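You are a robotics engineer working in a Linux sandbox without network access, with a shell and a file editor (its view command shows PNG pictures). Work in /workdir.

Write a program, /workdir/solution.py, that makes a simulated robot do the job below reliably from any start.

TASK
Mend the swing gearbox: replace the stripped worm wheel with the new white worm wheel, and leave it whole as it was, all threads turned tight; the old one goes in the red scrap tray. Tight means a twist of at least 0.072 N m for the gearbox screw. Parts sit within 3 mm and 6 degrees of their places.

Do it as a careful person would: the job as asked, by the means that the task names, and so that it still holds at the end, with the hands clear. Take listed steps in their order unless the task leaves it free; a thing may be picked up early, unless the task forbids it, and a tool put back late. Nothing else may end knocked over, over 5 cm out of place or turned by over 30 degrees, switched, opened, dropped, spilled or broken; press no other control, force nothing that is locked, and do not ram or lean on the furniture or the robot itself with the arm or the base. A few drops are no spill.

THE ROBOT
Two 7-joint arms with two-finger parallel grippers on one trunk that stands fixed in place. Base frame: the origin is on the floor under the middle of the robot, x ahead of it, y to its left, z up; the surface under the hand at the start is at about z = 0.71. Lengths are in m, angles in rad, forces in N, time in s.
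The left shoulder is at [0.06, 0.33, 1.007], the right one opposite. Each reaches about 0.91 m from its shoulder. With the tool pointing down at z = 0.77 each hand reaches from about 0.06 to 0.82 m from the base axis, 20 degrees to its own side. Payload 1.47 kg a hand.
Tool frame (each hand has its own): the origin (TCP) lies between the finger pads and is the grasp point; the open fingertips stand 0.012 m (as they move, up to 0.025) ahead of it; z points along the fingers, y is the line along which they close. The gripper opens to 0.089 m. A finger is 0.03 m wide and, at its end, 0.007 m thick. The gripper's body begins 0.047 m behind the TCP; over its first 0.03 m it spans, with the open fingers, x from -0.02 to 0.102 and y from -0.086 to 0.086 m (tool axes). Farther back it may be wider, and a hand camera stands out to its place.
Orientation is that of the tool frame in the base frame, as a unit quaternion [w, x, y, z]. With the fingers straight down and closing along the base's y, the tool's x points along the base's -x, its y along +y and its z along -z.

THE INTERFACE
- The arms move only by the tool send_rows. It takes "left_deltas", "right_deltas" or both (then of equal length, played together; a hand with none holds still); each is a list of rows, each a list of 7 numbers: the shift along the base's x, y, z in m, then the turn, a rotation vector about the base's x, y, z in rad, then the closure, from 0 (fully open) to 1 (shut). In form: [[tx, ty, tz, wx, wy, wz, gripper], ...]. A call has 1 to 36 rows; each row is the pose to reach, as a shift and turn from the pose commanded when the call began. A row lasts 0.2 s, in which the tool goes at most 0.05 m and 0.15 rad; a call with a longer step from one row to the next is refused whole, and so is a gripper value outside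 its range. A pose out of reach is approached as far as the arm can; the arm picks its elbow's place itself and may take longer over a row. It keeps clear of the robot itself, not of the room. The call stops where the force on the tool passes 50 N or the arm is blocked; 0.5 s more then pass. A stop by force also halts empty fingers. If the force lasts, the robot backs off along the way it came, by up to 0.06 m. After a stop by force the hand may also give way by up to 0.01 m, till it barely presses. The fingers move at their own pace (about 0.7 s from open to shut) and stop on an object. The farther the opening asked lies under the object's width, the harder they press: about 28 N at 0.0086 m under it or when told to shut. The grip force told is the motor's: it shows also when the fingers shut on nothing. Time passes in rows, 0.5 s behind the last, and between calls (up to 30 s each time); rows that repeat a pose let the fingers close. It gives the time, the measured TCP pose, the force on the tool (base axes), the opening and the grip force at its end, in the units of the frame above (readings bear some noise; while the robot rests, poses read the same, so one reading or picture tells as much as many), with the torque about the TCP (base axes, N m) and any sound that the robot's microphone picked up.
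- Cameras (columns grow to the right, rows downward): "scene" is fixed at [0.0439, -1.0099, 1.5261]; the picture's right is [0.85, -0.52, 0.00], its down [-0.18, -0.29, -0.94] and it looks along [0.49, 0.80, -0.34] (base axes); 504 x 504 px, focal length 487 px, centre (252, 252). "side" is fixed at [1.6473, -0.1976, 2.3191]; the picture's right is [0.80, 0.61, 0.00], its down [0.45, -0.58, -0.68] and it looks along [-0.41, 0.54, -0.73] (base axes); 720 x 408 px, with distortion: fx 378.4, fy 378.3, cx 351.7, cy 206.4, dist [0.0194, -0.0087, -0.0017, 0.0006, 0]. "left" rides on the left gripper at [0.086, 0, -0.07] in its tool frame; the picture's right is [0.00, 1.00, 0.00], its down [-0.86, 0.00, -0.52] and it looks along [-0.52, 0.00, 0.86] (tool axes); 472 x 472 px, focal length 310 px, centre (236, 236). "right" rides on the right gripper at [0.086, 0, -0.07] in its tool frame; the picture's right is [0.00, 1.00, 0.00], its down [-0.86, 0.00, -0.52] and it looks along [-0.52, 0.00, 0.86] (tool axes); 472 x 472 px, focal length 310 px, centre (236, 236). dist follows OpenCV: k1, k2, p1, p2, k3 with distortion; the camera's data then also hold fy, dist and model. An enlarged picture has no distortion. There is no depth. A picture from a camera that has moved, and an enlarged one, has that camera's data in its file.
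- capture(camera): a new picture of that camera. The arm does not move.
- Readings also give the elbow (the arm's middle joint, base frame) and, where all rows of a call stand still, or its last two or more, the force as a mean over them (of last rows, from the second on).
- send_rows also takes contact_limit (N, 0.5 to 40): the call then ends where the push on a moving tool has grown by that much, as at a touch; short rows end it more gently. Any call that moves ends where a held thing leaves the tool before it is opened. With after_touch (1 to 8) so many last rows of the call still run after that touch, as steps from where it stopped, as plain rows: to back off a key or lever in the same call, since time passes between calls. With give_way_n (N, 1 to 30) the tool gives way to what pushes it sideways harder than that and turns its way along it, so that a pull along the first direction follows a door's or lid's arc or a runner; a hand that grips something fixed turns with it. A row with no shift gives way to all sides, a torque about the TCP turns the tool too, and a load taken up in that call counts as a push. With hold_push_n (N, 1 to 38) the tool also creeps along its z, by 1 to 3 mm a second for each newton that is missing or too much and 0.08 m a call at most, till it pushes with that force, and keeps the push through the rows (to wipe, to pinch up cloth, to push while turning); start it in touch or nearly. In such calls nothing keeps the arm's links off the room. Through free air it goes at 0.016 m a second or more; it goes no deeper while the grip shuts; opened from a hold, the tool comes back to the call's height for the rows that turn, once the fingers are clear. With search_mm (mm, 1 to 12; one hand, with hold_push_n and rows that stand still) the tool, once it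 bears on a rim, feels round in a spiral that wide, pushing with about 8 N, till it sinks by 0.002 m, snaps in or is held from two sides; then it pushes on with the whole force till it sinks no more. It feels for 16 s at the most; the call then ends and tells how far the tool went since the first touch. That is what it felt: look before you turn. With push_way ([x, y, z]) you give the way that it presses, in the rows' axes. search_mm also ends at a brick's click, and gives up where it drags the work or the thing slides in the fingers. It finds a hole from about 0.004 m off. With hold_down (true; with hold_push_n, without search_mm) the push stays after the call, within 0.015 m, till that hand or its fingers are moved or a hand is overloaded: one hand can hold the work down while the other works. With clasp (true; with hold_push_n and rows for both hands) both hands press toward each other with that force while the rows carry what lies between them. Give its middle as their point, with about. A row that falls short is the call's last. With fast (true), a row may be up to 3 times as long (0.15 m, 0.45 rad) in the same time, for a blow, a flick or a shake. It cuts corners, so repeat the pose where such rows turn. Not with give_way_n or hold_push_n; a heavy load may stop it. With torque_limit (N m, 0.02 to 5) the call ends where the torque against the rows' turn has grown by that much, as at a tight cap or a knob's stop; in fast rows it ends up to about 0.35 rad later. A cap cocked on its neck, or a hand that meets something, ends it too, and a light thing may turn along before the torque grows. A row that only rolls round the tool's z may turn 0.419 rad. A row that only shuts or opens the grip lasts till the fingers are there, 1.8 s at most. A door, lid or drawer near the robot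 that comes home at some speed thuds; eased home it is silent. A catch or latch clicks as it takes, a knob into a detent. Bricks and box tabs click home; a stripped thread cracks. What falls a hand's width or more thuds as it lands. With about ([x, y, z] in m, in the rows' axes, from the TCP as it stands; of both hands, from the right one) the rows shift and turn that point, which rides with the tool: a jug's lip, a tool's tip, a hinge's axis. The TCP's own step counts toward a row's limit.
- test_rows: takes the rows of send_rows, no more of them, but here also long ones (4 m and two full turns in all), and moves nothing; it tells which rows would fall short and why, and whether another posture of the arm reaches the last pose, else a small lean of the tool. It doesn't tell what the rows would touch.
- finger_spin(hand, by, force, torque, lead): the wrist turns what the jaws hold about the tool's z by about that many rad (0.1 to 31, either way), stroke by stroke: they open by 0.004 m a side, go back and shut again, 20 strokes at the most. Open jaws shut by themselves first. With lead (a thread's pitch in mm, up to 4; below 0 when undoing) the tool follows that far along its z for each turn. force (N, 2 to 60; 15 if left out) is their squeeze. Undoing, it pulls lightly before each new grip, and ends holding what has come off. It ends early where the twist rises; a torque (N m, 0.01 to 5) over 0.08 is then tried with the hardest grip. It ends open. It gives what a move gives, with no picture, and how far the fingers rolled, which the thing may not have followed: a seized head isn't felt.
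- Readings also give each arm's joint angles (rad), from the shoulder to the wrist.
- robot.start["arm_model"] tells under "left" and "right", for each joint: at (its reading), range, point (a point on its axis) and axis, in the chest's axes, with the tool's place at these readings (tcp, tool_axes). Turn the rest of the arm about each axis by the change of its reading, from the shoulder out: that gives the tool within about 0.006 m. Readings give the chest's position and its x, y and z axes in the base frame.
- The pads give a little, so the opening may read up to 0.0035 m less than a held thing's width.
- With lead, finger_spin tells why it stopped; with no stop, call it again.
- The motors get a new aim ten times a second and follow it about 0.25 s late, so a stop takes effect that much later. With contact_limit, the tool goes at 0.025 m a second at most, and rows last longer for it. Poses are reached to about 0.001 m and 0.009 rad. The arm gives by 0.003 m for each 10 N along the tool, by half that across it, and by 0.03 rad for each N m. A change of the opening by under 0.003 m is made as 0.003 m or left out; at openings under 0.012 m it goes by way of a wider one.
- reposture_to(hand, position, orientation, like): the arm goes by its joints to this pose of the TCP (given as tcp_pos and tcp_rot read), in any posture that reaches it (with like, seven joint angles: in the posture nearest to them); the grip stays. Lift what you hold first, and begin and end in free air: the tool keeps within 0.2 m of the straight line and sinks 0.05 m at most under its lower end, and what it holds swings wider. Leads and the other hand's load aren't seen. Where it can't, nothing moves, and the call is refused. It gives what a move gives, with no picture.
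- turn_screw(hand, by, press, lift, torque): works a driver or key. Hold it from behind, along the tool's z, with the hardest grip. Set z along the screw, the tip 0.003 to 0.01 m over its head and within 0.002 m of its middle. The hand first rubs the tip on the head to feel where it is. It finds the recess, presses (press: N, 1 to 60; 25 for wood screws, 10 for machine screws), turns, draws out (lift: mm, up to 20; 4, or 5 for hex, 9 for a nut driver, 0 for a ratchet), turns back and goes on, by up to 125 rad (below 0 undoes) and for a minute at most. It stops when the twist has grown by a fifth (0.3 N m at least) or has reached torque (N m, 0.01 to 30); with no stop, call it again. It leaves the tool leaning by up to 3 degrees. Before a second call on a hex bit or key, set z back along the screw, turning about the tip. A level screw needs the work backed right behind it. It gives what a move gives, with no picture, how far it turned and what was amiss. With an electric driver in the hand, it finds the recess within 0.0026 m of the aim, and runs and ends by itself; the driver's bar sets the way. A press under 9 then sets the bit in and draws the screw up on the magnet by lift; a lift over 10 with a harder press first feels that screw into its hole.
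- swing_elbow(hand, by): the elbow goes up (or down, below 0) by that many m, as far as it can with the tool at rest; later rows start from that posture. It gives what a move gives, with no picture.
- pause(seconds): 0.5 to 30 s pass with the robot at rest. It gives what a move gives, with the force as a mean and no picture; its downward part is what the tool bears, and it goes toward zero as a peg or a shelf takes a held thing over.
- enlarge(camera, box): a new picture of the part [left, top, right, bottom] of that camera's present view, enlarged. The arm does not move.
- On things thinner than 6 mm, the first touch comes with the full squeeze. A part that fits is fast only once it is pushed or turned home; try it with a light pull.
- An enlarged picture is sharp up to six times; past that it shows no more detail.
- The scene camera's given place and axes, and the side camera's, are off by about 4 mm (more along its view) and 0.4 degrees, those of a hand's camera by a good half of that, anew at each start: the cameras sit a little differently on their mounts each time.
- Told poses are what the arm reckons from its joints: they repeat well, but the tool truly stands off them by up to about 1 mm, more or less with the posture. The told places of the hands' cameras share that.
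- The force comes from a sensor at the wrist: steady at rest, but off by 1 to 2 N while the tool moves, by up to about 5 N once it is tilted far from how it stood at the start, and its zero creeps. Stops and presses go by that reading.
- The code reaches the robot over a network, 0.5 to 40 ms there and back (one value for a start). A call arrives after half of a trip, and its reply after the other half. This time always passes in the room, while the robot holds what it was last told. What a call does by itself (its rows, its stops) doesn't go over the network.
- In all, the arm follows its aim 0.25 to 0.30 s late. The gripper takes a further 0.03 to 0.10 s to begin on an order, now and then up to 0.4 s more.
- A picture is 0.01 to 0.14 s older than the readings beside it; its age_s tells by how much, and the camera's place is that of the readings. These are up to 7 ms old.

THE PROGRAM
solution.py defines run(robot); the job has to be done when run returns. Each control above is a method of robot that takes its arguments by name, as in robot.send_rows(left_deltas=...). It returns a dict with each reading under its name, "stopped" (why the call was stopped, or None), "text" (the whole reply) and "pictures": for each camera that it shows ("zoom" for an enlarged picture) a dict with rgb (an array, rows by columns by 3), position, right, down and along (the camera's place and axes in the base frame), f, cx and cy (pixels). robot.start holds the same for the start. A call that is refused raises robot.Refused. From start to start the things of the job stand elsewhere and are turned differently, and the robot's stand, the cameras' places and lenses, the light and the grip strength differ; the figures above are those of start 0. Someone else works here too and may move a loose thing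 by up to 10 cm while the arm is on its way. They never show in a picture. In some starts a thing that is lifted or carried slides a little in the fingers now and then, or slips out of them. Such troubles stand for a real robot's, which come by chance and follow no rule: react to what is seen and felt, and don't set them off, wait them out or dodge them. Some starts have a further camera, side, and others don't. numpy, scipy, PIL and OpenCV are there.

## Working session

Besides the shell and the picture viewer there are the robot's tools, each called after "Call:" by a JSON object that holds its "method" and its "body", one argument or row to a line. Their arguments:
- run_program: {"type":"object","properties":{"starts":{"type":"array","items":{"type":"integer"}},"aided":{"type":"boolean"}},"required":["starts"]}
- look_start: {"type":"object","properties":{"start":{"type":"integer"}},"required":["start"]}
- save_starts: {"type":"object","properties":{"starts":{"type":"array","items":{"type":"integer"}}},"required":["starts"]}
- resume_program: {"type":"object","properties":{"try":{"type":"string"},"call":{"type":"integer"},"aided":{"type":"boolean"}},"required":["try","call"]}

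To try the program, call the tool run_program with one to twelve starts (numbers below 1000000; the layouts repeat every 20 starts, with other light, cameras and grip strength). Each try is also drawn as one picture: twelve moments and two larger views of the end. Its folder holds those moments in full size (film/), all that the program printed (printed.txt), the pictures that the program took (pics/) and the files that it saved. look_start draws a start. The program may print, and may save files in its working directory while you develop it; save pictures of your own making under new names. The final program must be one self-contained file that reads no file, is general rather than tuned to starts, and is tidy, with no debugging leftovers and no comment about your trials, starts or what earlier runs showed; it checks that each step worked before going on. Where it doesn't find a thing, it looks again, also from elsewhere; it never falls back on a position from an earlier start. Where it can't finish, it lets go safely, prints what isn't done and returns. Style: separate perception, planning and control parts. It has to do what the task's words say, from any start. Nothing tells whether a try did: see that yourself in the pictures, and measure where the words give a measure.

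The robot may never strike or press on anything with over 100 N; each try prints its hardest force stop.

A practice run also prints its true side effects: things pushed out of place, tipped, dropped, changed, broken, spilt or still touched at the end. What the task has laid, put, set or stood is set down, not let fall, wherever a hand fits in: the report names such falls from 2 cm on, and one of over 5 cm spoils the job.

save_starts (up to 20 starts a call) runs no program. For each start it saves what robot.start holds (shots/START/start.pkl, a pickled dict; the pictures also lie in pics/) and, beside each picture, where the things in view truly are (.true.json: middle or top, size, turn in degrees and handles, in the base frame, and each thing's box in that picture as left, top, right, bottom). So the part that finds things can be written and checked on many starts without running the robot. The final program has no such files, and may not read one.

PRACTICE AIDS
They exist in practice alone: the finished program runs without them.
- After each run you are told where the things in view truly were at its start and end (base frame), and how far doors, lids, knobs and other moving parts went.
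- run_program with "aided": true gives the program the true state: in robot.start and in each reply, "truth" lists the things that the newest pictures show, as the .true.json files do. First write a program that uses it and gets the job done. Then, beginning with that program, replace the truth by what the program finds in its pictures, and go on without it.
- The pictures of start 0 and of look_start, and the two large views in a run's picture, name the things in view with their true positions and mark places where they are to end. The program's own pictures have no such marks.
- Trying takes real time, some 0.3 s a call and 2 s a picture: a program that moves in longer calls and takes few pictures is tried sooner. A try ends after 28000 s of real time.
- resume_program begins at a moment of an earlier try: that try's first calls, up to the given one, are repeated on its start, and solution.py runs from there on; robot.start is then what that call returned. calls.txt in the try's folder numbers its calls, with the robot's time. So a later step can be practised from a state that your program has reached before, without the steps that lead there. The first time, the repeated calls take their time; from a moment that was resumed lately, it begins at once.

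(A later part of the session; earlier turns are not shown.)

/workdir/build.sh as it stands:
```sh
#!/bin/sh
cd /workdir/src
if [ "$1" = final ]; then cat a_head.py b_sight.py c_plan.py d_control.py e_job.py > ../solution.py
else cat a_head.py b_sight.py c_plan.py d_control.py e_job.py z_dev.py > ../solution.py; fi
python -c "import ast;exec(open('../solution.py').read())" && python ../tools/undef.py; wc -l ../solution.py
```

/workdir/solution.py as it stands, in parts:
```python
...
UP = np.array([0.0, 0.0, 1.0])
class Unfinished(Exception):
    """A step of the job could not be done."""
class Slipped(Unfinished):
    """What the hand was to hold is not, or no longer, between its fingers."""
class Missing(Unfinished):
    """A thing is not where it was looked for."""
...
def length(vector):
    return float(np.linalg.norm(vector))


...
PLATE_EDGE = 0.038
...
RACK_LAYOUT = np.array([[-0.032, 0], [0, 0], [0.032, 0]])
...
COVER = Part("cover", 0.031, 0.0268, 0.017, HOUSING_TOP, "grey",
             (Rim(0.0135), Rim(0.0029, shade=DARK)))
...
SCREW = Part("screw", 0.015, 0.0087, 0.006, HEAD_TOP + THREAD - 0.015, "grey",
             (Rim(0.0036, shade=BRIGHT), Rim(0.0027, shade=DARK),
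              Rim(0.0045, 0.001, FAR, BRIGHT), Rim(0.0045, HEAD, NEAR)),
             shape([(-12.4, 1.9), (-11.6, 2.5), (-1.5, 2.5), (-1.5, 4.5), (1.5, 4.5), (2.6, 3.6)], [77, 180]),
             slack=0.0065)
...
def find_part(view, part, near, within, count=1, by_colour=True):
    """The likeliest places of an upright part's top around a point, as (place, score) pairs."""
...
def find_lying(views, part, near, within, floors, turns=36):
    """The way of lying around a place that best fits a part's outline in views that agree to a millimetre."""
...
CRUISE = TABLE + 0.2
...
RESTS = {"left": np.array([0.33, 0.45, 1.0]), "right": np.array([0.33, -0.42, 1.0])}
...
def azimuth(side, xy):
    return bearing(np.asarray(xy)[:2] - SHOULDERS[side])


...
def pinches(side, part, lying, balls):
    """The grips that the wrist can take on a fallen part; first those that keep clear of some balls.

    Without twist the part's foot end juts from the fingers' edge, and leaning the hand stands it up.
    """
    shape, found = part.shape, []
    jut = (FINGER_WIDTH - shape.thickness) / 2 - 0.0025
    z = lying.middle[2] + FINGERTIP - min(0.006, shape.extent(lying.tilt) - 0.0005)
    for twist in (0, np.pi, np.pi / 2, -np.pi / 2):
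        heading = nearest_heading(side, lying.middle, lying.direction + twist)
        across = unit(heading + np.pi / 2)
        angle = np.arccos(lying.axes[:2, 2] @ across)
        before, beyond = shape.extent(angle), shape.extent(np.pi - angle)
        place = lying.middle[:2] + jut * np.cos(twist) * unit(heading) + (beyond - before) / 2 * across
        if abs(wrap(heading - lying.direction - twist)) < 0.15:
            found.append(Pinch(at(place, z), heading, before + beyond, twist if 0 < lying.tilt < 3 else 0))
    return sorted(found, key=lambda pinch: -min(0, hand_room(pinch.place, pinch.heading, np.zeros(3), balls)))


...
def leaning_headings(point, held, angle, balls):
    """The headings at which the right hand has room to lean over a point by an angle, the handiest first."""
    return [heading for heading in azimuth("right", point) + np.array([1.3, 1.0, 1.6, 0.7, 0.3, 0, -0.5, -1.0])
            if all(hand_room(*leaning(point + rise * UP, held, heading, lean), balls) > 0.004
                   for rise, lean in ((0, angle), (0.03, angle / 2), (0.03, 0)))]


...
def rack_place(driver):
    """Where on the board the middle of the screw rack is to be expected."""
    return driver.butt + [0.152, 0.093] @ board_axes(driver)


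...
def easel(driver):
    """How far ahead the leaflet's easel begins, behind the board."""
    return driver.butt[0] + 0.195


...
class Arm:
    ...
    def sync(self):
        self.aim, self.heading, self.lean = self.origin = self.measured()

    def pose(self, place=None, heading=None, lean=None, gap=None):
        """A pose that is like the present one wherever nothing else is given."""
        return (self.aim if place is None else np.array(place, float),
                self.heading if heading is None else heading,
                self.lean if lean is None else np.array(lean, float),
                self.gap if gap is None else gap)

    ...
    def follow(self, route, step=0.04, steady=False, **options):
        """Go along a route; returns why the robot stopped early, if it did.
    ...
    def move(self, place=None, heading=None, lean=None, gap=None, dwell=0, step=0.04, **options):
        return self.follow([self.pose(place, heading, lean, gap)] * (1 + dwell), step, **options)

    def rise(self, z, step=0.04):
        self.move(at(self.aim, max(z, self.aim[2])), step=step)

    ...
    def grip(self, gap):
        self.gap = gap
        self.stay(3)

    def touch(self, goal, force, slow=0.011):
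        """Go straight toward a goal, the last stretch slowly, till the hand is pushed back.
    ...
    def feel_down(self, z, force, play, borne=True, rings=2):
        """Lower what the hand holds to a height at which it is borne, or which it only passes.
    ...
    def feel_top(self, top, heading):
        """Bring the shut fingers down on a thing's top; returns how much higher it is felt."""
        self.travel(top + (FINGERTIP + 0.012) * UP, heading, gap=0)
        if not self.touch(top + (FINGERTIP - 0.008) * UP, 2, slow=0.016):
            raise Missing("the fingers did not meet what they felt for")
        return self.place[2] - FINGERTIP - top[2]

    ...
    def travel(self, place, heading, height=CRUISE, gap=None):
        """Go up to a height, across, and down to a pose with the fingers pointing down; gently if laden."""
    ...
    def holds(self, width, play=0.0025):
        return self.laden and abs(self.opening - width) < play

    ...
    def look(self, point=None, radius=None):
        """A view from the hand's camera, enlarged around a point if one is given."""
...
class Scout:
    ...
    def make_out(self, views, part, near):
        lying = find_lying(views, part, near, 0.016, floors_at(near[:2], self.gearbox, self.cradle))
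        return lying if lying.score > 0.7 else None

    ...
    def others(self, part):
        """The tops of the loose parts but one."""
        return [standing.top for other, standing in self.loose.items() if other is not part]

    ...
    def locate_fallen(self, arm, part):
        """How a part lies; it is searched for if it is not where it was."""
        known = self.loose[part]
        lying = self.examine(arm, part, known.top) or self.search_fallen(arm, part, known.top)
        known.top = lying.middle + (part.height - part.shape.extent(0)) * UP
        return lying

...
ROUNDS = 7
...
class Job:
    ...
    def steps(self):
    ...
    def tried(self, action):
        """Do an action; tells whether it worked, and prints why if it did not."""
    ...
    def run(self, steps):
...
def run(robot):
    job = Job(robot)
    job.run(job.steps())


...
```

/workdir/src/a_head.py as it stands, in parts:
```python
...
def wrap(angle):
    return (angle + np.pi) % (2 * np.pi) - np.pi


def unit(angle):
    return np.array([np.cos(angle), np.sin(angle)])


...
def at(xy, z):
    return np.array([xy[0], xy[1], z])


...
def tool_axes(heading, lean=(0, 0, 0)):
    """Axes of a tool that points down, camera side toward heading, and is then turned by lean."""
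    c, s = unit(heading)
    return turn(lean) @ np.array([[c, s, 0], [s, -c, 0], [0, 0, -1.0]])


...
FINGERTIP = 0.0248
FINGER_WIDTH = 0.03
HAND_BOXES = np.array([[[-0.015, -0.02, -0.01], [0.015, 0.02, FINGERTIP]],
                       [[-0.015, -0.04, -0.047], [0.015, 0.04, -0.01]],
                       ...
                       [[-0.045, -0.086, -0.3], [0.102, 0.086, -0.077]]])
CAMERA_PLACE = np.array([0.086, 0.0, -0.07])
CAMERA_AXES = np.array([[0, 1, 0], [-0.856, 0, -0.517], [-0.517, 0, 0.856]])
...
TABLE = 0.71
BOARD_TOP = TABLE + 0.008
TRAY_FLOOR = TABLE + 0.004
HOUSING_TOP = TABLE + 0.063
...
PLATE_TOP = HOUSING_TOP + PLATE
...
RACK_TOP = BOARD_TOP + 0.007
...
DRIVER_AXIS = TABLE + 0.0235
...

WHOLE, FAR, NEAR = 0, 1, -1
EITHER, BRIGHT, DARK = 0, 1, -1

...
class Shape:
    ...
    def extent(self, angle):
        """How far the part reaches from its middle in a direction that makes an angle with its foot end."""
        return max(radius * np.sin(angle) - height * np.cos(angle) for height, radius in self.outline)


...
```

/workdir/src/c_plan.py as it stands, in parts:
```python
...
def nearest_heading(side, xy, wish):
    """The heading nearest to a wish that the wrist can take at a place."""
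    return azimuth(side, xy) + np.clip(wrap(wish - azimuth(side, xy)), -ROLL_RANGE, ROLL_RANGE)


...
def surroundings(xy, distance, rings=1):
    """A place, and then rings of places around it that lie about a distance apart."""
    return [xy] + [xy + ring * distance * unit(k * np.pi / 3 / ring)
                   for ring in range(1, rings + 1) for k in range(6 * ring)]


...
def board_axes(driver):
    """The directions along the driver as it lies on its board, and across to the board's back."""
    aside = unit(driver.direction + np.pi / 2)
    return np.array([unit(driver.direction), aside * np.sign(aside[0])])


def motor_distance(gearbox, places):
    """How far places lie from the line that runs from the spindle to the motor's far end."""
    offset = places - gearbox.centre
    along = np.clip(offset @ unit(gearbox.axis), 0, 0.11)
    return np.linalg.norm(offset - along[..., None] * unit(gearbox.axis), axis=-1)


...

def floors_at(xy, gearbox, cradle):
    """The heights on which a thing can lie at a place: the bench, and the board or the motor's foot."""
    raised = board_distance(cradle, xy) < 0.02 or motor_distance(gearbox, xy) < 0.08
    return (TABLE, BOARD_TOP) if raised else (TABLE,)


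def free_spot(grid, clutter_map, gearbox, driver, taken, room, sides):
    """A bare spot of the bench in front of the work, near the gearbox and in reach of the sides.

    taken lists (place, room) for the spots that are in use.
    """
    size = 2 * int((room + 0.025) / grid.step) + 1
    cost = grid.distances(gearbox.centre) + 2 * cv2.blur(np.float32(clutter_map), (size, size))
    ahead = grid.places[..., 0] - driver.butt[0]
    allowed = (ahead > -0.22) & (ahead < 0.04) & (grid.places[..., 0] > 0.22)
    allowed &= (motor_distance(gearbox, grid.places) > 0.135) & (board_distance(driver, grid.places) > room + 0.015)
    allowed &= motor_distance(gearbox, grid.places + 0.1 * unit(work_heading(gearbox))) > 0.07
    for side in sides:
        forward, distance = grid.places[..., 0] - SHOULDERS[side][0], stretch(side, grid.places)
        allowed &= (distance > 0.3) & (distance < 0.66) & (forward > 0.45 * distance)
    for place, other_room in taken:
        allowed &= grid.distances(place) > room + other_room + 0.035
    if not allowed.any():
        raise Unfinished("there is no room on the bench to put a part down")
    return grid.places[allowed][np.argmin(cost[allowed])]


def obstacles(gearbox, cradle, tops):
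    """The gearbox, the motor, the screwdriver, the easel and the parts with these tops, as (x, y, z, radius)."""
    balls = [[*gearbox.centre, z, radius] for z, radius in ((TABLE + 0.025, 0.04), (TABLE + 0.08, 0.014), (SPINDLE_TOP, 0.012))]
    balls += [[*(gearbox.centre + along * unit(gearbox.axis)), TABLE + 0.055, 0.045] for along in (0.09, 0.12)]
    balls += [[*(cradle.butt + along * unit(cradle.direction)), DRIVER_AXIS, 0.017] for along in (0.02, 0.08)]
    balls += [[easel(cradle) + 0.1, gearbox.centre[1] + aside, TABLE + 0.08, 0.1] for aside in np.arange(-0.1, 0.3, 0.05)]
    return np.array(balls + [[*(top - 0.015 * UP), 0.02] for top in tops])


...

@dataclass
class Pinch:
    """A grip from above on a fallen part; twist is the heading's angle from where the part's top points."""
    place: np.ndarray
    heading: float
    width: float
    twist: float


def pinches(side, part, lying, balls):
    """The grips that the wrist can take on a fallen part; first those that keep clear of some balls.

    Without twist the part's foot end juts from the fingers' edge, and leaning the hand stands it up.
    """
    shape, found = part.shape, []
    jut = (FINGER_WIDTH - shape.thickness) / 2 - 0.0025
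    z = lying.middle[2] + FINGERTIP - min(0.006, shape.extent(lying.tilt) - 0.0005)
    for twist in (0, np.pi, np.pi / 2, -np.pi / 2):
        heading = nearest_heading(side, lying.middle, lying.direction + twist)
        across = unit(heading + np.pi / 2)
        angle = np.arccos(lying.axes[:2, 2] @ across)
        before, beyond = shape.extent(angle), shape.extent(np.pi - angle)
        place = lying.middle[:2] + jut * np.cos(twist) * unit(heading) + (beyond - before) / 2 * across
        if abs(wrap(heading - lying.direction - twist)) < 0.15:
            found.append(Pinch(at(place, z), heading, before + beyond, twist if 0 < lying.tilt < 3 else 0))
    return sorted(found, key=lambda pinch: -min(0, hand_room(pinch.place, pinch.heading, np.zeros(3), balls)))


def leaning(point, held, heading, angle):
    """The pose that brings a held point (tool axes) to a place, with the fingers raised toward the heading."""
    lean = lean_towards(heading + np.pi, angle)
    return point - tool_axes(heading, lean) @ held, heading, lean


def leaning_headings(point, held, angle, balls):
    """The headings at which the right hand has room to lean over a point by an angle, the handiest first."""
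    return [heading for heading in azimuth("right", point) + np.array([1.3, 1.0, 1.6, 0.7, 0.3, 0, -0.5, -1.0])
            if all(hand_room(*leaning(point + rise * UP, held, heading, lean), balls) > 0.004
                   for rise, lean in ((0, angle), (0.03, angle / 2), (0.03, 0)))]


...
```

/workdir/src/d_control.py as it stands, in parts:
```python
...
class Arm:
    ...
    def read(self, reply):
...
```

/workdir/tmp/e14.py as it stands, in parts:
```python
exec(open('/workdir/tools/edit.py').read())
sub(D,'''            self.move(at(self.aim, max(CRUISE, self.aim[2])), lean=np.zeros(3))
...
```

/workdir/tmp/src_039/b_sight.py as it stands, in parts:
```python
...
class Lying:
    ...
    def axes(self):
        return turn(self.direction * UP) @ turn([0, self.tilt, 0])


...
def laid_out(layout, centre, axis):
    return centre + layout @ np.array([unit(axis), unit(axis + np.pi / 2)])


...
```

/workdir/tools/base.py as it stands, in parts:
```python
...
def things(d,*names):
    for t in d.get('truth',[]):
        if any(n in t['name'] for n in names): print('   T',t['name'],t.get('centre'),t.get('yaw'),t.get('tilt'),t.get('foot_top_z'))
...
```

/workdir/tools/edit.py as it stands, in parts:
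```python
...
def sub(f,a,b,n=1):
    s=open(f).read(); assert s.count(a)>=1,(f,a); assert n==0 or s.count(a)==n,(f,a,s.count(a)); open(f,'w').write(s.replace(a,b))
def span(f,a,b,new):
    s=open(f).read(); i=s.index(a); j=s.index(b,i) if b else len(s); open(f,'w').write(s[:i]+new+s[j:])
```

View /workdir/tmp/g.png

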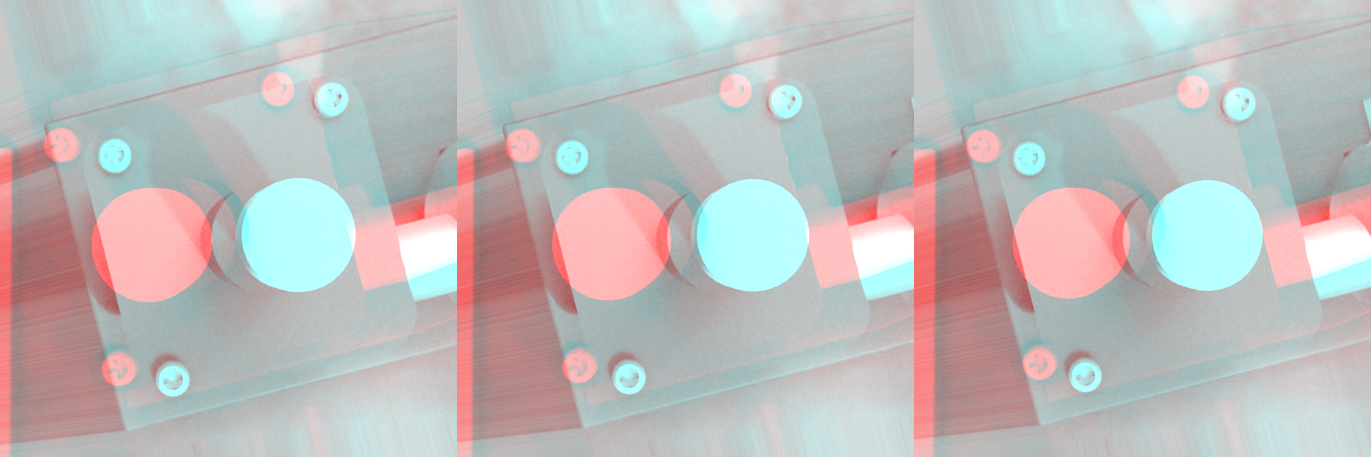

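```bash
cd /workdir && cat tools/edit.py && cp -r src tmp/src_041 && cat > tmp/e15.py <<'E'
exec(open('/workdir/tools/edit.py').read())
span(A,'HAND_BOXES = ','CAMERA_PLACE','''FINGER_BOXES = np.array([[[-0.015, -0.008, 0.012], [0.015, 0.008, FINGERTIP]],
                         [[-0.015, -0.014, -0.005], [0.015, 0.014, 0.012]],
                         [[-0.015, -0.035, -0.047], [0.015, 0.035, -0.005]]])
BODY_BOXES = np.array([[[-0.02, -0.086, -0.077], [0.102, 0.086, -0.047]],
                       [[-0.045, -0.086, -0.3], [0.102, 0.086, -0.077]]])
''')
sub(A,'TRAY_FLOOR = ','FOOT_TOP = TABLE + 0.010\nTRAY_FLOOR = ')
sub(A,'''
WHOLE, FAR, NEAR''','''
# Upright boxes as (along, across, half the length, half the width, top, whether a part can lie on it).
# Those of the motor count from the spindle, those of the board from the screwdriver's butt.
MOTOR_BLOCKS = ((0.05, 0, 0.1, 0.055, FOOT_TOP, True),
                (0, 0, 0.039, 0.038, PLATE_TOP, True),
                (0, 0, 0.0135, 0.0135, TABLE + 0.126, False),
                (0.085, -0.016, 0.037, 0.034, TABLE + 0.088, False),
                (0.09, -0.016, 0.06, 0.008, TABLE + 0.06, False))
BOARD_BLOCKS = ((0.102, 0.048, 0.1125, 0.08, BOARD_TOP, True),
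                (0.152, 0.093, 0.045, 0.009, RACK_TOP, True),
                (0.055, 0, 0.055, 0.016, DRIVER_AXIS + 0.016, False),
                (0.155, 0, 0.05, 0.006, DRIVER_AXIS, False))
EASEL_BLOCKS = tuple((-0.14, 0.26 + 0.65 * height, 0.21, 0.1, TABLE + height + 0.03, False)
                     for height in np.arange(0, 0.25, 0.03))

WHOLE, FAR, NEAR''')
span(C,'def floors_at','def free_spot','''def is_on_bench(cradle, xy):
    along, across = board_axes(cradle) @ (xy - cradle.butt)
    return along < 0.3 and across > -0.31


''')
span(C,'def obstacles','def leaning(','''@dataclass
class Block:
    """Something that stands on the bench, taken for an upright box."""
    centre: np.ndarray
    axis: float
    half: tuple
    top: float
    flat: bool = False

    def distance(self, points):
        """How far points lie outside the box; below 0 inside it."""
        offset = (points[..., :2] - self.centre) @ np.array([unit(self.axis), unit(self.axis + np.pi / 2)]).T
        return np.maximum(np.max(np.abs(offset) - self.half, axis=-1), points[..., 2] - self.top)


def fixtures(gearbox, cradle):
    """The motor, the board with what is on it, and the easel behind them, as blocks."""
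    return [Block(laid_out(np.array(row[:2]), origin, axis), axis, row[2:4], *row[4:])
            for rows, origin, axis in ((MOTOR_BLOCKS, gearbox.centre, gearbox.axis),
                                       (BOARD_BLOCKS + EASEL_BLOCKS, cradle.butt, cradle.direction))
            for row in rows]


def floors_around(xy, blocks):
    """The heights on which a thing can lie at a place or close to it."""
    return {max([TABLE] + [block.top for block in blocks if block.flat and block.distance(at(place, TABLE)) < 0])
            for place in surroundings(xy, 0.016)}


def room_at(points, blocks):
    """How widely points keep clear of blocks."""
    return min(np.min(block.distance(points)) for block in blocks)


def hand_room(place, heading, lean, gap, blocks):
    """How widely the hand in a pose keeps clear of blocks."""
    boxes = np.vstack([FINGER_BOXES + [[0, -gap / 2, 0], [0, gap / 2, 0]], BODY_BOXES])
    shares = np.indices((9, 9, 9)).reshape(3, -1).T / 8
    points = boxes[:, :1] + shares * (boxes[:, 1:] - boxes[:, :1])
    return room_at(place + points @ tool_axes(heading, lean).T, blocks)


def is_in_the_open(xy, gearbox, cradle):
    """Whether the hand can move about low over a place."""
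    return motor_distance(gearbox, xy) > 0.125 and xy[0] < cradle.butt[0] + 0.08


@dataclass
class Pinch:
    """A grip from above on a fallen part; twist is the heading's angle from where the part's top points.

    In a righting grip the part's foot end juts from the fingers' edge, and leaning the hand stands it up.
    """
    place: np.ndarray
    heading: float
    width: float
    gap: float
    twist: float
    righting: bool


def pinches(side, part, lying, blocks):
    """The best grip on a fallen part for each of some headings; first those that keep clear of blocks."""
    def crowding(pinch):
        return max(0, 0.002 - hand_room(pinch.place, pinch.heading, np.zeros(3), pinch.gap, blocks))

    shape, found = part.shape, []
    jut = (FINGER_WIDTH - shape.thickness) / 2 - 0.0025
    z = lying.middle[2] + FINGERTIP - min(0.006, shape.extent(lying.tilt) - 0.0025)
    for aside in np.radians([0, 180, 90, -90, 30, -30, 150, -150, 60, -60, 120, -120]):
        heading = nearest_heading(side, lying.middle, lying.direction + aside)
        across = unit(heading + np.pi / 2)
        angle = np.arccos(lying.axes[:2, 2] @ across)
        before, beyond = shape.extent(angle), shape.extent(np.pi - angle)
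        middle, width = lying.middle[:2] + (beyond - before) / 2 * across, before + beyond
        twist = aside if 0 < lying.tilt < 3 else 0
        choices = [Pinch(at(middle + shift * unit(heading), z - 0.002), heading, width, width + part.slack / 2 + 0.005,
                         twist, twist == 0 and shift == jut)
                   for shift in (jut * np.cos(twist), 0, 0.006, -0.006, 0.012, -0.012)]
        if abs(wrap(heading - lying.direction - aside)) < 0.15:
            found.append(min(choices, key=crowding))
    return sorted(found, key=lambda pinch: (crowding(pinch), not pinch.righting))


''')
E
grep -n "easel\|board_distance\|obstacles\|floors_at" src/*.py
```

```text
A,B,C,D,J,Z=('/workdir/src/'+f+'.py' for f in('a_head','b_sight','c_plan','d_control','e_job','z_dev'))
def sub(f,a,b,n=1):
    s=open(f).read(); assert s.count(a)>=1,(f,a); assert n==0 or s.count(a)==n,(f,a,s.count(a)); open(f,'w').write(s.replace(a,b))
def span(f,a,b,new):
    s=open(f).read(); i=s.index(a); j=s.index(b,i) if b else len(s); open(f,'w').write(s[:i]+new+s[j:])
src/c_plan.py:99:def board_distance(driver, places):
src/c_plan.py:104:def floors_at(xy, gearbox, cradle):
src/c_plan.py:106:    raised = board_distance(cradle, xy) < 0.02 or motor_distance(gearbox, xy) < 0.08
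src/c_plan.py:119:    allowed &= (motor_distance(gearbox, grid.places) > 0.135) & (board_distance(driver, grid.places) > room + 0.015)
src/c_plan.py:131:def obstacles(gearbox, cradle, tops):
src/c_plan.py:132:    """The gearbox, the motor, the screwdriver, the easel and the parts with these tops, as (x, y, z, radius)."""
src/c_plan.py:136:    balls += [[easel(cradle) + 0.1, gearbox.centre[1] + aside, TABLE + 0.08, 0.1] for aside in np.arange(-0.1, 0.3, 0.05)]
src/c_plan.py:245:def easel(driver):
src/c_plan.py:246:    """How far ahead the leaflet's easel begins, behind the board."""
src/e_job.py:81:            return apart > 0.01 and place[0] < easel(self.cradle) - 0.02
src/e_job.py:103:        lying = find_lying(views, part, near, 0.016, floors_at(near[:2], self.gearbox, self.cradle))
src/e_job.py:106:    def obstacles(self, part):
src/e_job.py:107:        return obstacles(self.gearbox, self.cradle, self.others(part))
src/e_job.py:277:        choices = pinches(arm.side, part, lying, self.scout.obstacles(part))
src/e_job.py:302:        for heading in leaning_headings(point, self.middle, angle, self.scout.obstacles(self.carried[1])):
```

```bash
cd /workdir && python3 - <<'E'
s=open('tmp/e15.py').read()
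s=s.replace("shape.extent(lying.tilt) - 0.0025)","shape.extent(lying.tilt) - 0.0005)").replace("z - 0.002), heading, width, width + part.slack / 2 + 0.005,\n                         twist,","z), heading, width, gap, twist,").replace("hand_room(pinch.place, pinch.heading","hand_room(pinch.place + 0.002 * UP, pinch.heading").replace("        twist = aside if 0 < lying.tilt < 3 else 0\n","        gap, twist = width + part.slack / 2 + 0.005, aside if 0 < lying.tilt < 3 else 0\n").replace("0.26 + 0.65","0.25 + 0.65")
s+='''
sub(C,"""def leaning_headings(point, held, angle, balls):""","""def leaning_headings(point, held, angle, gap, blocks):""")
sub(C,"heading, lean), balls) > 0.004","heading, lean), gap, blocks) > 0.002")
span(C,'def easel(','def handover_place','')
sub(C,"TIP_CRUISE = ","LOW = CRUISE - 0.03\\nTIP_CRUISE = ")
sub(C,"max(z + 0.138, CRUISE - 0.03)","max(z + 0.138, LOW)")

span(D,'    def travel(','    @property\\n    def laden',"""    def travel(self, place, heading, height=CRUISE, gap=None):
        \\"\\"\\"Go up to a height, across, and down to a pose with the fingers pointing down.

        The hand goes gently if it is laden, and feels its way where it comes down among the things.
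        \\"\\"\\"
        upright, step = np.zeros(3), 0.02 if self.laden else 0.04
        start, over = at(self.aim, max(height, self.aim[2])), at(place, max(height, place[2]))
        low = at(place, np.clip(LOW, place[2], over[2]))
        route = [self.pose(start, lean=upright)]
        meanwhile = 0.14 * length(over - start) / step
        partway = heading - np.clip(heading - self.heading, -meanwhile, meanwhile)
        if abs(partway - self.heading) > 0.3:
            route.append(self.pose(start, partway, upright, gap))
        route += [self.pose(over, heading, upright, gap), self.pose(low, heading, upright, gap)]
        self.follow(route, step)
        if low[2] > place[2] and self.move(place, contact_limit=8):
            raise Unfinished(f"something is in the way of the {self.side} hand")
        self.unloaded = self.force

    def rest(self):
        \\"\\"\\"Go out of the way and take up the plain posture, in two goes if the elbow has swung far.\\"\\"\\"
        place = RESTS[self.side]
        heading = azimuth(self.side, place)
        with suppress(OutOfReach):
            self.rise(CRUISE)
            self.move(place, np.clip(self.heading, heading - 1.5, heading + 1.5), np.zeros(3))
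        x, y, z, w = Rotation.from_matrix(tool_axes(heading)).as_quat()
        plain = np.array([-heading if self.side == "left" else heading, 0, 0, 2, 0, 1.3, 0])
        for like in ((self.joints + plain) / 2, plain) if abs(self.joints[0] - plain[0]) > 1.4 else (plain,):
            self.read(self.robot.reposture_to(hand=self.side, position=place.tolist(),
                                              orientation=[w, x, y, z], like=like.tolist()))
            self.sync()

""")
sub(D,"""        self.roll = reply[self.side + "_joint angles"][6]""","""        self.joints = np.array(reply[self.side + "_joint angles"])
        self.roll = self.joints[6]""")

sub(J,"""            return apart > 0.01 and place[0] < easel(self.cradle) - 0.02""","""            return apart > 0.01 and is_on_bench(self.cradle, place[:2]) and room_at(place + 0.02 * UP, blocks) > -0.003""")
sub(J,"""        rack = laid_out(RACK_LAYOUT, rack_place(self.cradle), self.cradle.direction)
""","""        blocks = fixtures(self.gearbox, self.cradle)
        rack = laid_out(RACK_LAYOUT, rack_place(self.cradle), self.cradle.direction)
""")
span(J,'    def make_out(','    def others(',"""    def make_out(self, views, part, near):
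        blocks = fixtures(self.gearbox, self.cradle)
        lying = find_lying(views, part, near, 0.016, floors_around(near[:2], blocks))
        return lying if lying.score > 0.7 and room_at(lying.middle + 0.01 * UP, blocks) > 0 else None

    def obstacles(self, part):
        \\"\\"\\"What the hand has to keep clear of while it gets at a part.\\"\\"\\"
        loose = [Block(standing.top[:2], 0, (PLATE_EDGE if other is COVER else 0.014,) * 2, standing.top[2])
                 for other, standing in self.loose.items() if other is not part]
        return fixtures(self.gearbox, self.cradle) + loose

""")
span(J,"        gap = pinch.width + (0.009","        self.carried, self.misses = (arm, part), 0","""        arm.travel(pinch.place + 0.02 * UP, pinch.heading, gap=pinch.gap)
        if arm.touch(pinch.place, 2, slow=0.02):
            arm.move(arm.aim + 0.001 * UP, steady=True)
        if arm.place[2] < pinch.place[2] + 0.004:
            arm.grip(0)
        if not arm.holds(pinch.width, play=0.0025 if pinch.righting else 0.7 * pinch.width):
            arm.grip(pinch.gap)
            raise Missing(f"the fingers do not get at the fallen {part.name}")
""")
sub(J,"[1, pinch.twist != 0, 1]","[1, 0, 1]")
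sub(J,"""        arm = self.right
        arm.rest()
        for heading in leaning_headings(point, self.middle, angle, self.scout.obstacles(self.carried[1])):""","""        arm, blocks = self.right, self.scout.obstacles(self.carried[1])
        arm.rest()
        for heading in leaning_headings(point, self.middle, angle, arm.opening, blocks):""")
sub(J,"* (pinch.twist == 0)","* pinch.righting")
sub(J,"if pinch.twist == 0 and lying.tilt","if pinch.righting and lying.tilt")
sub(J,"""        for _ in range(ROUNDS):
            lying = self.scout.locate_fallen(self.right, part)
            if lying.tilt == 0:
                standing = self.scout.loose[part]
""","""        \\"\\"\\"Get a fallen part to stand upright in the open.\\"\\"\\"
        scout = self.scout
        for _ in range(ROUNDS):
            lying = scout.locate_fallen(self.right, part)
            if lying.tilt == 0 and is_in_the_open(lying.middle[:2], scout.gearbox, scout.cradle):
                standing = scout.loose[part]
""")
sub(J,"""            self.feel_in(hole - beside, 0.004, rings=4)""","""            self.touch_tip()
            self.feel_in(hole - beside, 0.004)""")
span(J,"    def feel_in(","        arm.grip(SCREW.open_gap)\\n        self.carried = None\\n        arm.rise(CRUISE)","""    def touch_tip(self):
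        \\"\\"\\"Touch the held screw's tip down beside a hole, which gauges its length.\\"\\"\\"
        if not self.right.touch(self.right.aim - 0.022 * UP, 2, slow=0.022):
            raise Unfinished("a screw's tip is not to be felt")

    def feel_in(self, shift, depth):
        \\"\\"\\"From where its tip has touched, shift the held screw over a hole and feel it in.\\"\\"\\"
        arm = self.right
        beside, rim = arm.aim, arm.place[2]
        arm.follow([arm.pose(at(beside, rim + 0.003)), *[arm.pose(at(beside[:2] + shift, rim + 0.003))] * 2])
        if not arm.feel_down(rim - depth, 2, 0.0012, rings=4):
            arm.rise(CRUISE)
            raise Unfinished("a screw does not go into its hole")

    def insert(self, hole, depth, beside, heading):
        \\"\\"\\"Stand the carried screw in a hole; beside is a direction in which the hole's rim is wide.\\"\\"\\"
        arm, offset = self.right, 0.008 * unit(beside)
        arm.travel(hole + at(offset, arm.hang + 0.015), heading)
        if not arm.holds(SCREW.width):
            raise Slipped("a screw has slipped from the hand")
        self.touch_tip()
        top = at(arm.place, hole[2] + SCREW.height)
        seen, score = find_part(arm.look(top, 0.02), SCREW, top, 0.012, by_colour=False)[0]
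        self.feel_in(-offset, depth)
""")
'''
open('tmp/e15.py','w').write(s)
E
python3 tmp/e15.py && ./build.sh && cat > tmp/x9.py <<'E'
def experiment(job,robot):
    job.run(job.steps()[:6])
    g=job.scout.gearbox
    for lay in ([-0.03,0.05],[0.13,0.047]):
        p=at(laid_out(np.array(lay),g.centre,g.axis),FOOT_TOP)
        if lay[0]>0: job.tried(lambda: print('foot',job.right.feel_top(p,nearest_heading('right',p,g.axis+np.pi/2))))
    job.run(job.steps()[12:15])
    return True
E
cat tmp/x9.py >> solution.py
```

```text
undefined [] unused ['persistent_id', 'persistent_load']
2348 ../solution.py
```

Call:
{"method": "run_program", "body": {
  "starts": [174,200,201,202,203,205,206,208],
  "aided": true
}}

```text
start 174: the program ran to its end; ended at 642 s after 304 calls; force stops 0; side effects: none; picture: runs/042_start174/film.png
truly, at the start (base frame, m): pedestal fan motor middle [0.465, -0.094, 0.766], turned -92.0 degrees; white worm wheel middle [0.574, -0.318, 0.736], turned 109.0 degrees; black gearbox cover middle [0.464, -0.144, 0.788], turned -92.0 degrees; gearbox screw middle [0.434, -0.113, 0.773], turned -92.0 degrees; gearbox screw middle [0.432, -0.173, 0.773], turned -92.0 degrees; gearbox screw middle [0.494, -0.175, 0.773], turned -92.0 degrees; cream pull knob middle [0.464, -0.144, 0.823], turned -92.0 degrees; gear scrap top [0.515, 0.109, 0.714], turned -95.0 degrees; red scrap tray middle [0.515, 0.109, 0.722], turned -95.0 degrees; blue screwdriver middle [0.467, -0.34, 0.733], turned -90.0 degrees; gear board middle [0.515, -0.34, 0.721], turned -90.0 degrees; gearbox leaflet middle [0.706, -0.098, 0.844], turned -90.0 degrees; copper wire middle [0.63, 0.333, 0.718]
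truly, at the end (base frame, m): pedestal fan motor middle [0.464, -0.095, 0.766], turned -93.0 degrees; white worm wheel middle [0.262, -0.09, 0.728], turned 109.0 degrees; black gearbox cover middle [0.462, -0.145, 0.788], turned -94.0 degrees; gearbox screw middle [0.432, -0.113, 0.778], turned -152.0 degrees; gearbox screw middle [0.491, -0.176, 0.778], turned -123.0 degrees; cream pull knob middle [0.343, 0.024, 0.723], turned -92.0 degrees; gear scrap top [0.515, 0.109, 0.714], turned -95.0 degrees; blue screwdriver middle [0.467, -0.34, 0.733], turned -90.0 degrees; gear board middle [0.515, -0.34, 0.721], turned -90.0 degrees; wire spool middle [0.35, 0.794, 0.785], turned -90.0 degrees; copper wire middle [0.63, 0.333, 0.718]
truly, parts that move: red side cutters handle turns from 0 (shut) to 38 (open) degrees: -0 at the start, -0 to -0 on the way, -0 at the end
The gearbox is mended.
foot 0.0039999999999998925
The gearbox is mended.
calls 304 cpu 10

start 200: the program ran to its end; ended at 620 s after 292 calls; force stops 0; side effects: none; picture: runs/042_start200/film.png
truly, at the start (base frame, m): pedestal fan motor middle [0.497, -0.101, 0.766], turned -88.0 degrees; white worm wheel middle [0.536, -0.286, 0.736], turned 135.0 degrees; black gearbox cover middle [0.498, -0.151, 0.788], turned -88.0 degrees; gearbox screw middle [0.466, -0.122, 0.773], turned -88.0 degrees; gearbox screw middle [0.468, -0.182, 0.773], turned -88.0 degrees; gearbox screw middle [0.53, -0.18, 0.773], turned -88.0 degrees; cream pull knob middle [0.498, -0.151, 0.823], turned -88.0 degrees; gear scrap top [0.509, 0.087, 0.714], turned -80.0 degrees; blue screwdriver middle [0.467, -0.34, 0.733], turned -90.0 degrees; gear board middle [0.515, -0.34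, 0.721], turned -90.0 degrees; red scrap tray middle [0.509, 0.087, 0.722], turned -80.0 degrees; gearbox leaflet middle [0.706, -0.098, 0.844], turned -90.0 degrees
truly, at the end (base frame, m): pedestal fan motor middle [0.495, -0.101, 0.766], turned -90.0 degrees; white worm wheel middle [0.299, 0.023, 0.728], turned 135.0 degrees; black gearbox cover middle [0.495, -0.151, 0.788], turned -91.0 degrees; gearbox screw middle [0.464, -0.121, 0.778], turned -126.0 degrees; gearbox screw middle [0.464, -0.181, 0.778], turned -33.0 degrees; gearbox screw middle [0.526, -0.181, 0.778], turned -121.0 degrees; cream pull knob middle [0.378, 0.026, 0.723], turned -88.0 degrees; gear scrap top [0.509, 0.087, 0.714], turned -80.0 degrees; blue screwdriver middle [0.467, -0.34, 0.733], turned -90.0 degrees; gear board middle [0.515, -0.34, 0.721], turned -90.0 degrees; wire spool middle [0.35, 0.794, 0.785], turned -90.0 degrees; copper wire middle [0.63, 0.333, 0.718]
truly, parts that move: red side cutters handle turns from 0 (shut) to 38 (open) degrees: -0 at the start, -0 to -0 on the way, -0 at the end
The gearbox is mended.
foot 0.0039000000000000146
The gearbox is mended.
calls 292 cpu 11

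start 201: the program ran to its end; ended at 655 s after 308 calls; force stops 0; side effects: none; picture: runs/042_start201/film.png
truly, at the start (base frame, m): pedestal fan motor middle [0.665, 0.045, 0.766], turned -90.0 degrees; white worm wheel middle [0.717, -0.14, 0.736], turned 73.0 degrees; black gearbox cover middle [0.665, -0.005, 0.788], turned -90.0 degrees; gearbox screw middle [0.634, 0.025, 0.773], turned -90.0 degrees; gearbox screw middle [0.634, -0.035, 0.773], turned -90.0 degrees; gearbox screw middle [0.696, -0.035, 0.773], turned -90.0 degrees; cream pull knob middle [0.665, -0.005, 0.823], turned -90.0 degrees; gear scrap top [0.676, 0.24, 0.714], turned -76.0 degrees; blue screwdriver middle [0.612, -0.187, 0.733], turned -88.0 degrees; gear board middle [0.66, -0.186, 0.721], turned -88.0 degrees; red scrap tray middle [0.676, 0.24, 0.722], turned -76.0 degrees
truly, at the end (base frame, m): pedestal fan motor middle [0.664, 0.045, 0.766], turned -90.0 degrees; white worm wheel middle [0.458, -0.028, 0.728], turned 73.0 degrees; black gearbox cover middle [0.664, -0.005, 0.788], turned -91.0 degrees; gearbox screw middle [0.695, -0.035, 0.778], turned -133.0 degrees; cream pull knob middle [0.521, -0.154, 0.723], turned -90.0 degrees; gear scrap top [0.676, 0.24, 0.714], turned -76.0 degrees
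truly, parts that move: red side cutters handle turns from 0 (shut) to 38 (open) degrees: -0 at the start, -0 to -0 on the way, -0 at the end
The gearbox is mended.
call 230 experiment>feel_top>travel: the right arm does not reach [0.618 0.125 0.88 ]
call 233 experiment>put_in>pluck>inspect_rack>sight>travel: the right arm does not reach [ 0.704 -0.184  0.88 ]
The gearbox is mended.
calls 308 cpu 11

start 202: the program ran to its end; ended at 646 s after 298 calls; force stops 0; side effects: none; picture: runs/042_start202/film.png
truly, at the start (base frame, m): pedestal fan motor middle [0.529, 0.009, 0.766], turned -91.0 degrees; white worm wheel middle [0.673, -0.203, 0.736], turned -73.0 degrees; black gearbox cover middle [0.528, -0.041, 0.788], turned -91.0 degrees; gearbox screw middle [0.498, -0.011, 0.773], turned -91.0 degrees; gearbox screw middle [0.497, -0.071, 0.773], turned -91.0 degrees; gearbox screw middle [0.559, -0.072, 0.773], turned -91.0 degrees; cream pull knob middle [0.528, -0.041, 0.823], turned -91.0 degrees; gear scrap top [0.621, 0.181, 0.714], turned -91.0 degrees; blue screwdriver middle [0.567, -0.24, 0.733], turned -90.0 degrees; gear board middle [0.615, -0.24, 0.721], turned -90.0 degrees; red scrap tray middle [0.621, 0.181, 0.722], turned -91.0 degrees
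truly, at the end (base frame, m): pedestal fan motor middle [0.529, 0.008, 0.766], turned -92.0 degrees; white worm wheel middle [0.411, -0.22, 0.728], turned -73.0 degrees; black gearbox cover middle [0.527, -0.042, 0.788], turned -93.0 degrees; gearbox screw middle [0.497, -0.011, 0.778], turned -148.0 degrees; gearbox screw middle [0.495, -0.071, 0.778], turned -57.0 degrees; gearbox screw middle [0.557, -0.073, 0.778], turned -147.0 degrees; cream pull knob middle [0.374, -0.154, 0.723], turned -91.0 degrees; gear scrap top [0.621, 0.181, 0.714], turned -91.0 degrees; blue screwdriver middle [0.567, -0.24, 0.733], turned -90.0 degrees; gear board middle [0.615, -0.24, 0.721], turned -90.0 degrees
truly, parts that move: red side cutters handle turns from 0 (shut) to 38 (open) degrees: -0 at the start, -0 to -0 on the way, -0 at the end
The gearbox is mended.
foot 0.0034999999999999476
The gearbox is mended.
calls 298 cpu 11

start 203: the program ran to its end; ended at 669 s after 321 calls; force stops 0; side effects: none; picture: runs/042_start203/film.png
truly, at the start (base frame, m): pedestal fan motor middle [0.458, -0.098, 0.766], turned -83.0 degrees; white worm wheel middle [0.616, -0.312, 0.736], turned 158.0 degrees; black gearbox cover middle [0.464, -0.148, 0.788], turned -83.0 degrees; gearbox screw middle [0.43, -0.122, 0.773], turned -83.0 degrees; gearbox screw middle [0.437, -0.181, 0.773], turned -83.0 degrees; gearbox screw middle [0.499, -0.174, 0.773], turned -83.0 degrees; cream pull knob middle [0.464, -0.148, 0.823], turned -83.0 degrees; gear scrap top [0.612, 0.05, 0.714], turned -91.0 degrees; blue screwdriver middle [0.564, -0.341, 0.733], turned -90.0 degrees; red scrap tray middle [0.612, 0.05, 0.722], turned -91.0 degrees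; gear board middle [0.612, -0.342, 0.721], turned -90.0 degrees
truly, at the end (base frame, m): pedestal fan motor middle [0.457, -0.098, 0.766], turned -84.0 degrees; white worm wheel middle [0.489, 0.093, 0.728], turned 159.0 degrees; black gearbox cover middle [0.463, -0.148, 0.788], turned -85.0 degrees; gearbox screw middle [0.497, -0.174, 0.778], turned -113.0 degrees; cream pull knob middle [0.363, -0.34, 0.723], turned -83.0 degrees; gear scrap top [0.612, 0.05, 0.714], turned -91.0 degrees; blue screwdriver middle [0.564, -0.341, 0.733], turned -90.0 degrees; gear board middle [0.612, -0.342, 0.721], turned -90.0 degrees; wire spool middle [0.45, 0.794, 0.785], turned -90.0 degrees
truly, parts that move: red side cutters handle turns from 0 (shut) to 38 (open) degrees: -0 at the start, -0 to -0 on the way, -0 at the end
call 44 experiment>remove>fetch>pick_up>grasp>grip>stay[white wheel]: the fingers did not find the white wheel
The gearbox is mended.
foot 0.0039999999999998925
The gearbox is mended.
calls 321 cpu 15

start 205: the program ran to its end; ended at 655 s after 304 calls; force stops 0; side effects: none; picture: runs/042_start205/film.png
truly, at the start (base frame, m): pedestal fan motor middle [0.538, 0.051, 0.766], turned -95.0 degrees; white worm wheel middle [0.61, -0.142, 0.736], turned -1.0 degrees; black gearbox cover middle [0.534, 0.001, 0.788], turned -95.0 degrees; gearbox screw middle [0.506, 0.033, 0.773], turned -95.0 degrees; gearbox screw middle [0.5, -0.026, 0.773], turned -95.0 degrees; gearbox screw middle [0.562, -0.032, 0.773], turned -95.0 degrees; cream pull knob middle [0.534, 0.001, 0.823], turned -95.0 degrees; gear scrap top [0.624, 0.239, 0.714], turned -79.0 degrees; blue screwdriver middle [0.561, -0.203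, 0.733], turned -92.0 degrees; gear board middle [0.609, -0.205, 0.721], turned -92.0 degrees; red scrap tray middle [0.624, 0.239, 0.722], turned -79.0 degrees; gearbox leaflet middle [0.806, 0.052, 0.844], turned -90.0 degrees
truly, at the end (base frame, m): pedestal fan motor middle [0.537, 0.05, 0.766], turned -96.0 degrees; white worm wheel middle [0.427, 0.183, 0.728], turned -1.0 degrees; black gearbox cover middle [0.532, 0.001, 0.788], turned -98.0 degrees; gearbox screw middle [0.504, 0.034, 0.778], turned -163.0 degrees; gearbox screw middle [0.498, -0.026, 0.778], turned -66.0 degrees; gearbox screw middle [0.559, -0.032, 0.778], turned -155.0 degrees; cream pull knob middle [0.407, 0.107, 0.723], turned -95.0 degrees; gear scrap top [0.624, 0.239, 0.714], turned -79.0 degrees; blue screwdriver middle [0.561, -0.203, 0.733], turned -92.0 degrees
The gearbox is mended.
foot 0.0035999999999999366
The gearbox is mended.
calls 304 cpu 10

start 206: the program ran to its end; ended at 664 s after 322 calls; force stops 0; side effects: none; picture: runs/042_start206/film.png
truly, at the start (base frame, m): pedestal fan motor middle [0.503, -0.058, 0.766], turned -91.0 degrees; white worm wheel middle [0.524, -0.291, 0.736], turned 8.0 degrees; black gearbox cover middle [0.502, -0.108, 0.788], turned -91.0 degrees; gearbox screw middle [0.472, -0.077, 0.773], turned -91.0 degrees; gearbox screw middle [0.47, -0.137, 0.773], turned -91.0 degrees; gearbox screw middle [0.532, -0.138, 0.773], turned -91.0 degrees; cream pull knob middle [0.502, -0.108, 0.823], turned -91.0 degrees; gear scrap top [0.525, 0.121, 0.714], turned -87.0 degrees; red scrap tray middle [0.525, 0.121, 0.722], turned -87.0 degrees; blue screwdriver middle [0.467, -0.29, 0.733], turned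 -90.0 degrees; gearbox leaflet middle [0.706, -0.048, 0.844], turned -90.0 degrees; gear board middle [0.515, -0.29, 0.721], turned -90.0 degrees; copper wire middle [0.63, 0.383, 0.718]
truly, at the end (base frame, m): pedestal fan motor middle [0.501, -0.058, 0.766], turned -92.0 degrees; white worm wheel middle [0.299, -0.144, 0.728], turned 9.0 degrees; black gearbox cover middle [0.5, -0.108, 0.788], turned -93.0 degrees; gearbox screw middle [0.47, -0.078, 0.778], turned -148.0 degrees; gearbox screw middle [0.53, -0.139, 0.778], turned -125.0 degrees; cream pull knob middle [0.38, -0.258, 0.723], turned -91.0 degrees; gear scrap top [0.525, 0.121, 0.714], turned -87.0 degrees; blue screwdriver middle [0.467, -0.29, 0.733], turned -90.0 degrees; gear board middle [0.515, -0.29, 0.721], turned -90.0 degrees; copper wire middle [0.63, 0.383, 0.718]; wire spool middle [0.35, 0.844, 0.785], turned -90.0 degrees
truly, parts that move: red side cutters handle turns from 0 (shut) to 38 (open) degrees: -0 at the start, -0 to -0 on the way, -0 at the end
The gearbox is mended.
foot 0.0039999999999998925
The gearbox is mended.
calls 322 cpu 11

start 208: the program ran to its end; ended at 605 s after 284 calls; force stops 0; side effects: none; picture: runs/042_start208/film.png
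truly, at the start (base frame, m): pedestal fan motor middle [0.462, -0.046, 0.766], turned -42.0 degrees; white worm wheel middle [0.529, -0.261, 0.736], turned 18.0 degrees; black gearbox cover middle [0.499, -0.08, 0.788], turned -42.0 degrees; gearbox screw middle [0.456, -0.083, 0.773], turned -42.0 degrees; gearbox screw middle [0.501, -0.123, 0.773], turned -42.0 degrees; gearbox screw middle [0.542, -0.077, 0.773], turned -42.0 degrees; cream pull knob middle [0.499, -0.08, 0.823], turned -42.0 degrees; gear scrap top [0.515, 0.133, 0.714], turned -90.0 degrees; blue screwdriver middle [0.464, -0.298, 0.733], turned -89.0 degrees; red scrap tray middle [0.515, 0.133, 0.722], turned -90.0 degrees; gear board middle [0.512, -0.296, 0.721], turned -89.0 degrees; gearbox leaflet middle [0.706, -0.048, 0.844], turned -90.0 degrees; copper wire middle [0.63, 0.383, 0.718]
truly, at the end (base frame, m): pedestal fan motor middle [0.462, -0.047, 0.766], turned -42.0 degrees; white worm wheel middle [0.306, 0.069, 0.728], turned 18.0 degrees; black gearbox cover middle [0.499, -0.08, 0.788], turned -41.0 degrees; gearbox screw middle [0.456, -0.083, 0.778], turned -37.0 degrees; gearbox screw middle [0.542, -0.077, 0.778], turned -34.0 degrees; cream pull knob middle [0.392, 0.129, 0.723], turned -42.0 degrees; gear scrap top [0.515, 0.133, 0.714], turned -90.0 degrees; blue screwdriver middle [0.464, -0.298, 0.733], turned -89.0 degrees; gear board middle [0.512, -0.296, 0.721], turned -89.0 degrees; copper wire middle [0.63, 0.383, 0.718]; wire spool middle [0.35, 0.844, 0.785], turned -90.0 degrees
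truly, parts that move: red side cutters handle turns from 0 (shut) to 38 (open) degrees: -0 at the start, -0 to -0 on the way, -0 at the end
The gearbox is mended.
foot 0.009800000000000031
The gearbox is mended.
calls 284 cpu 11
```

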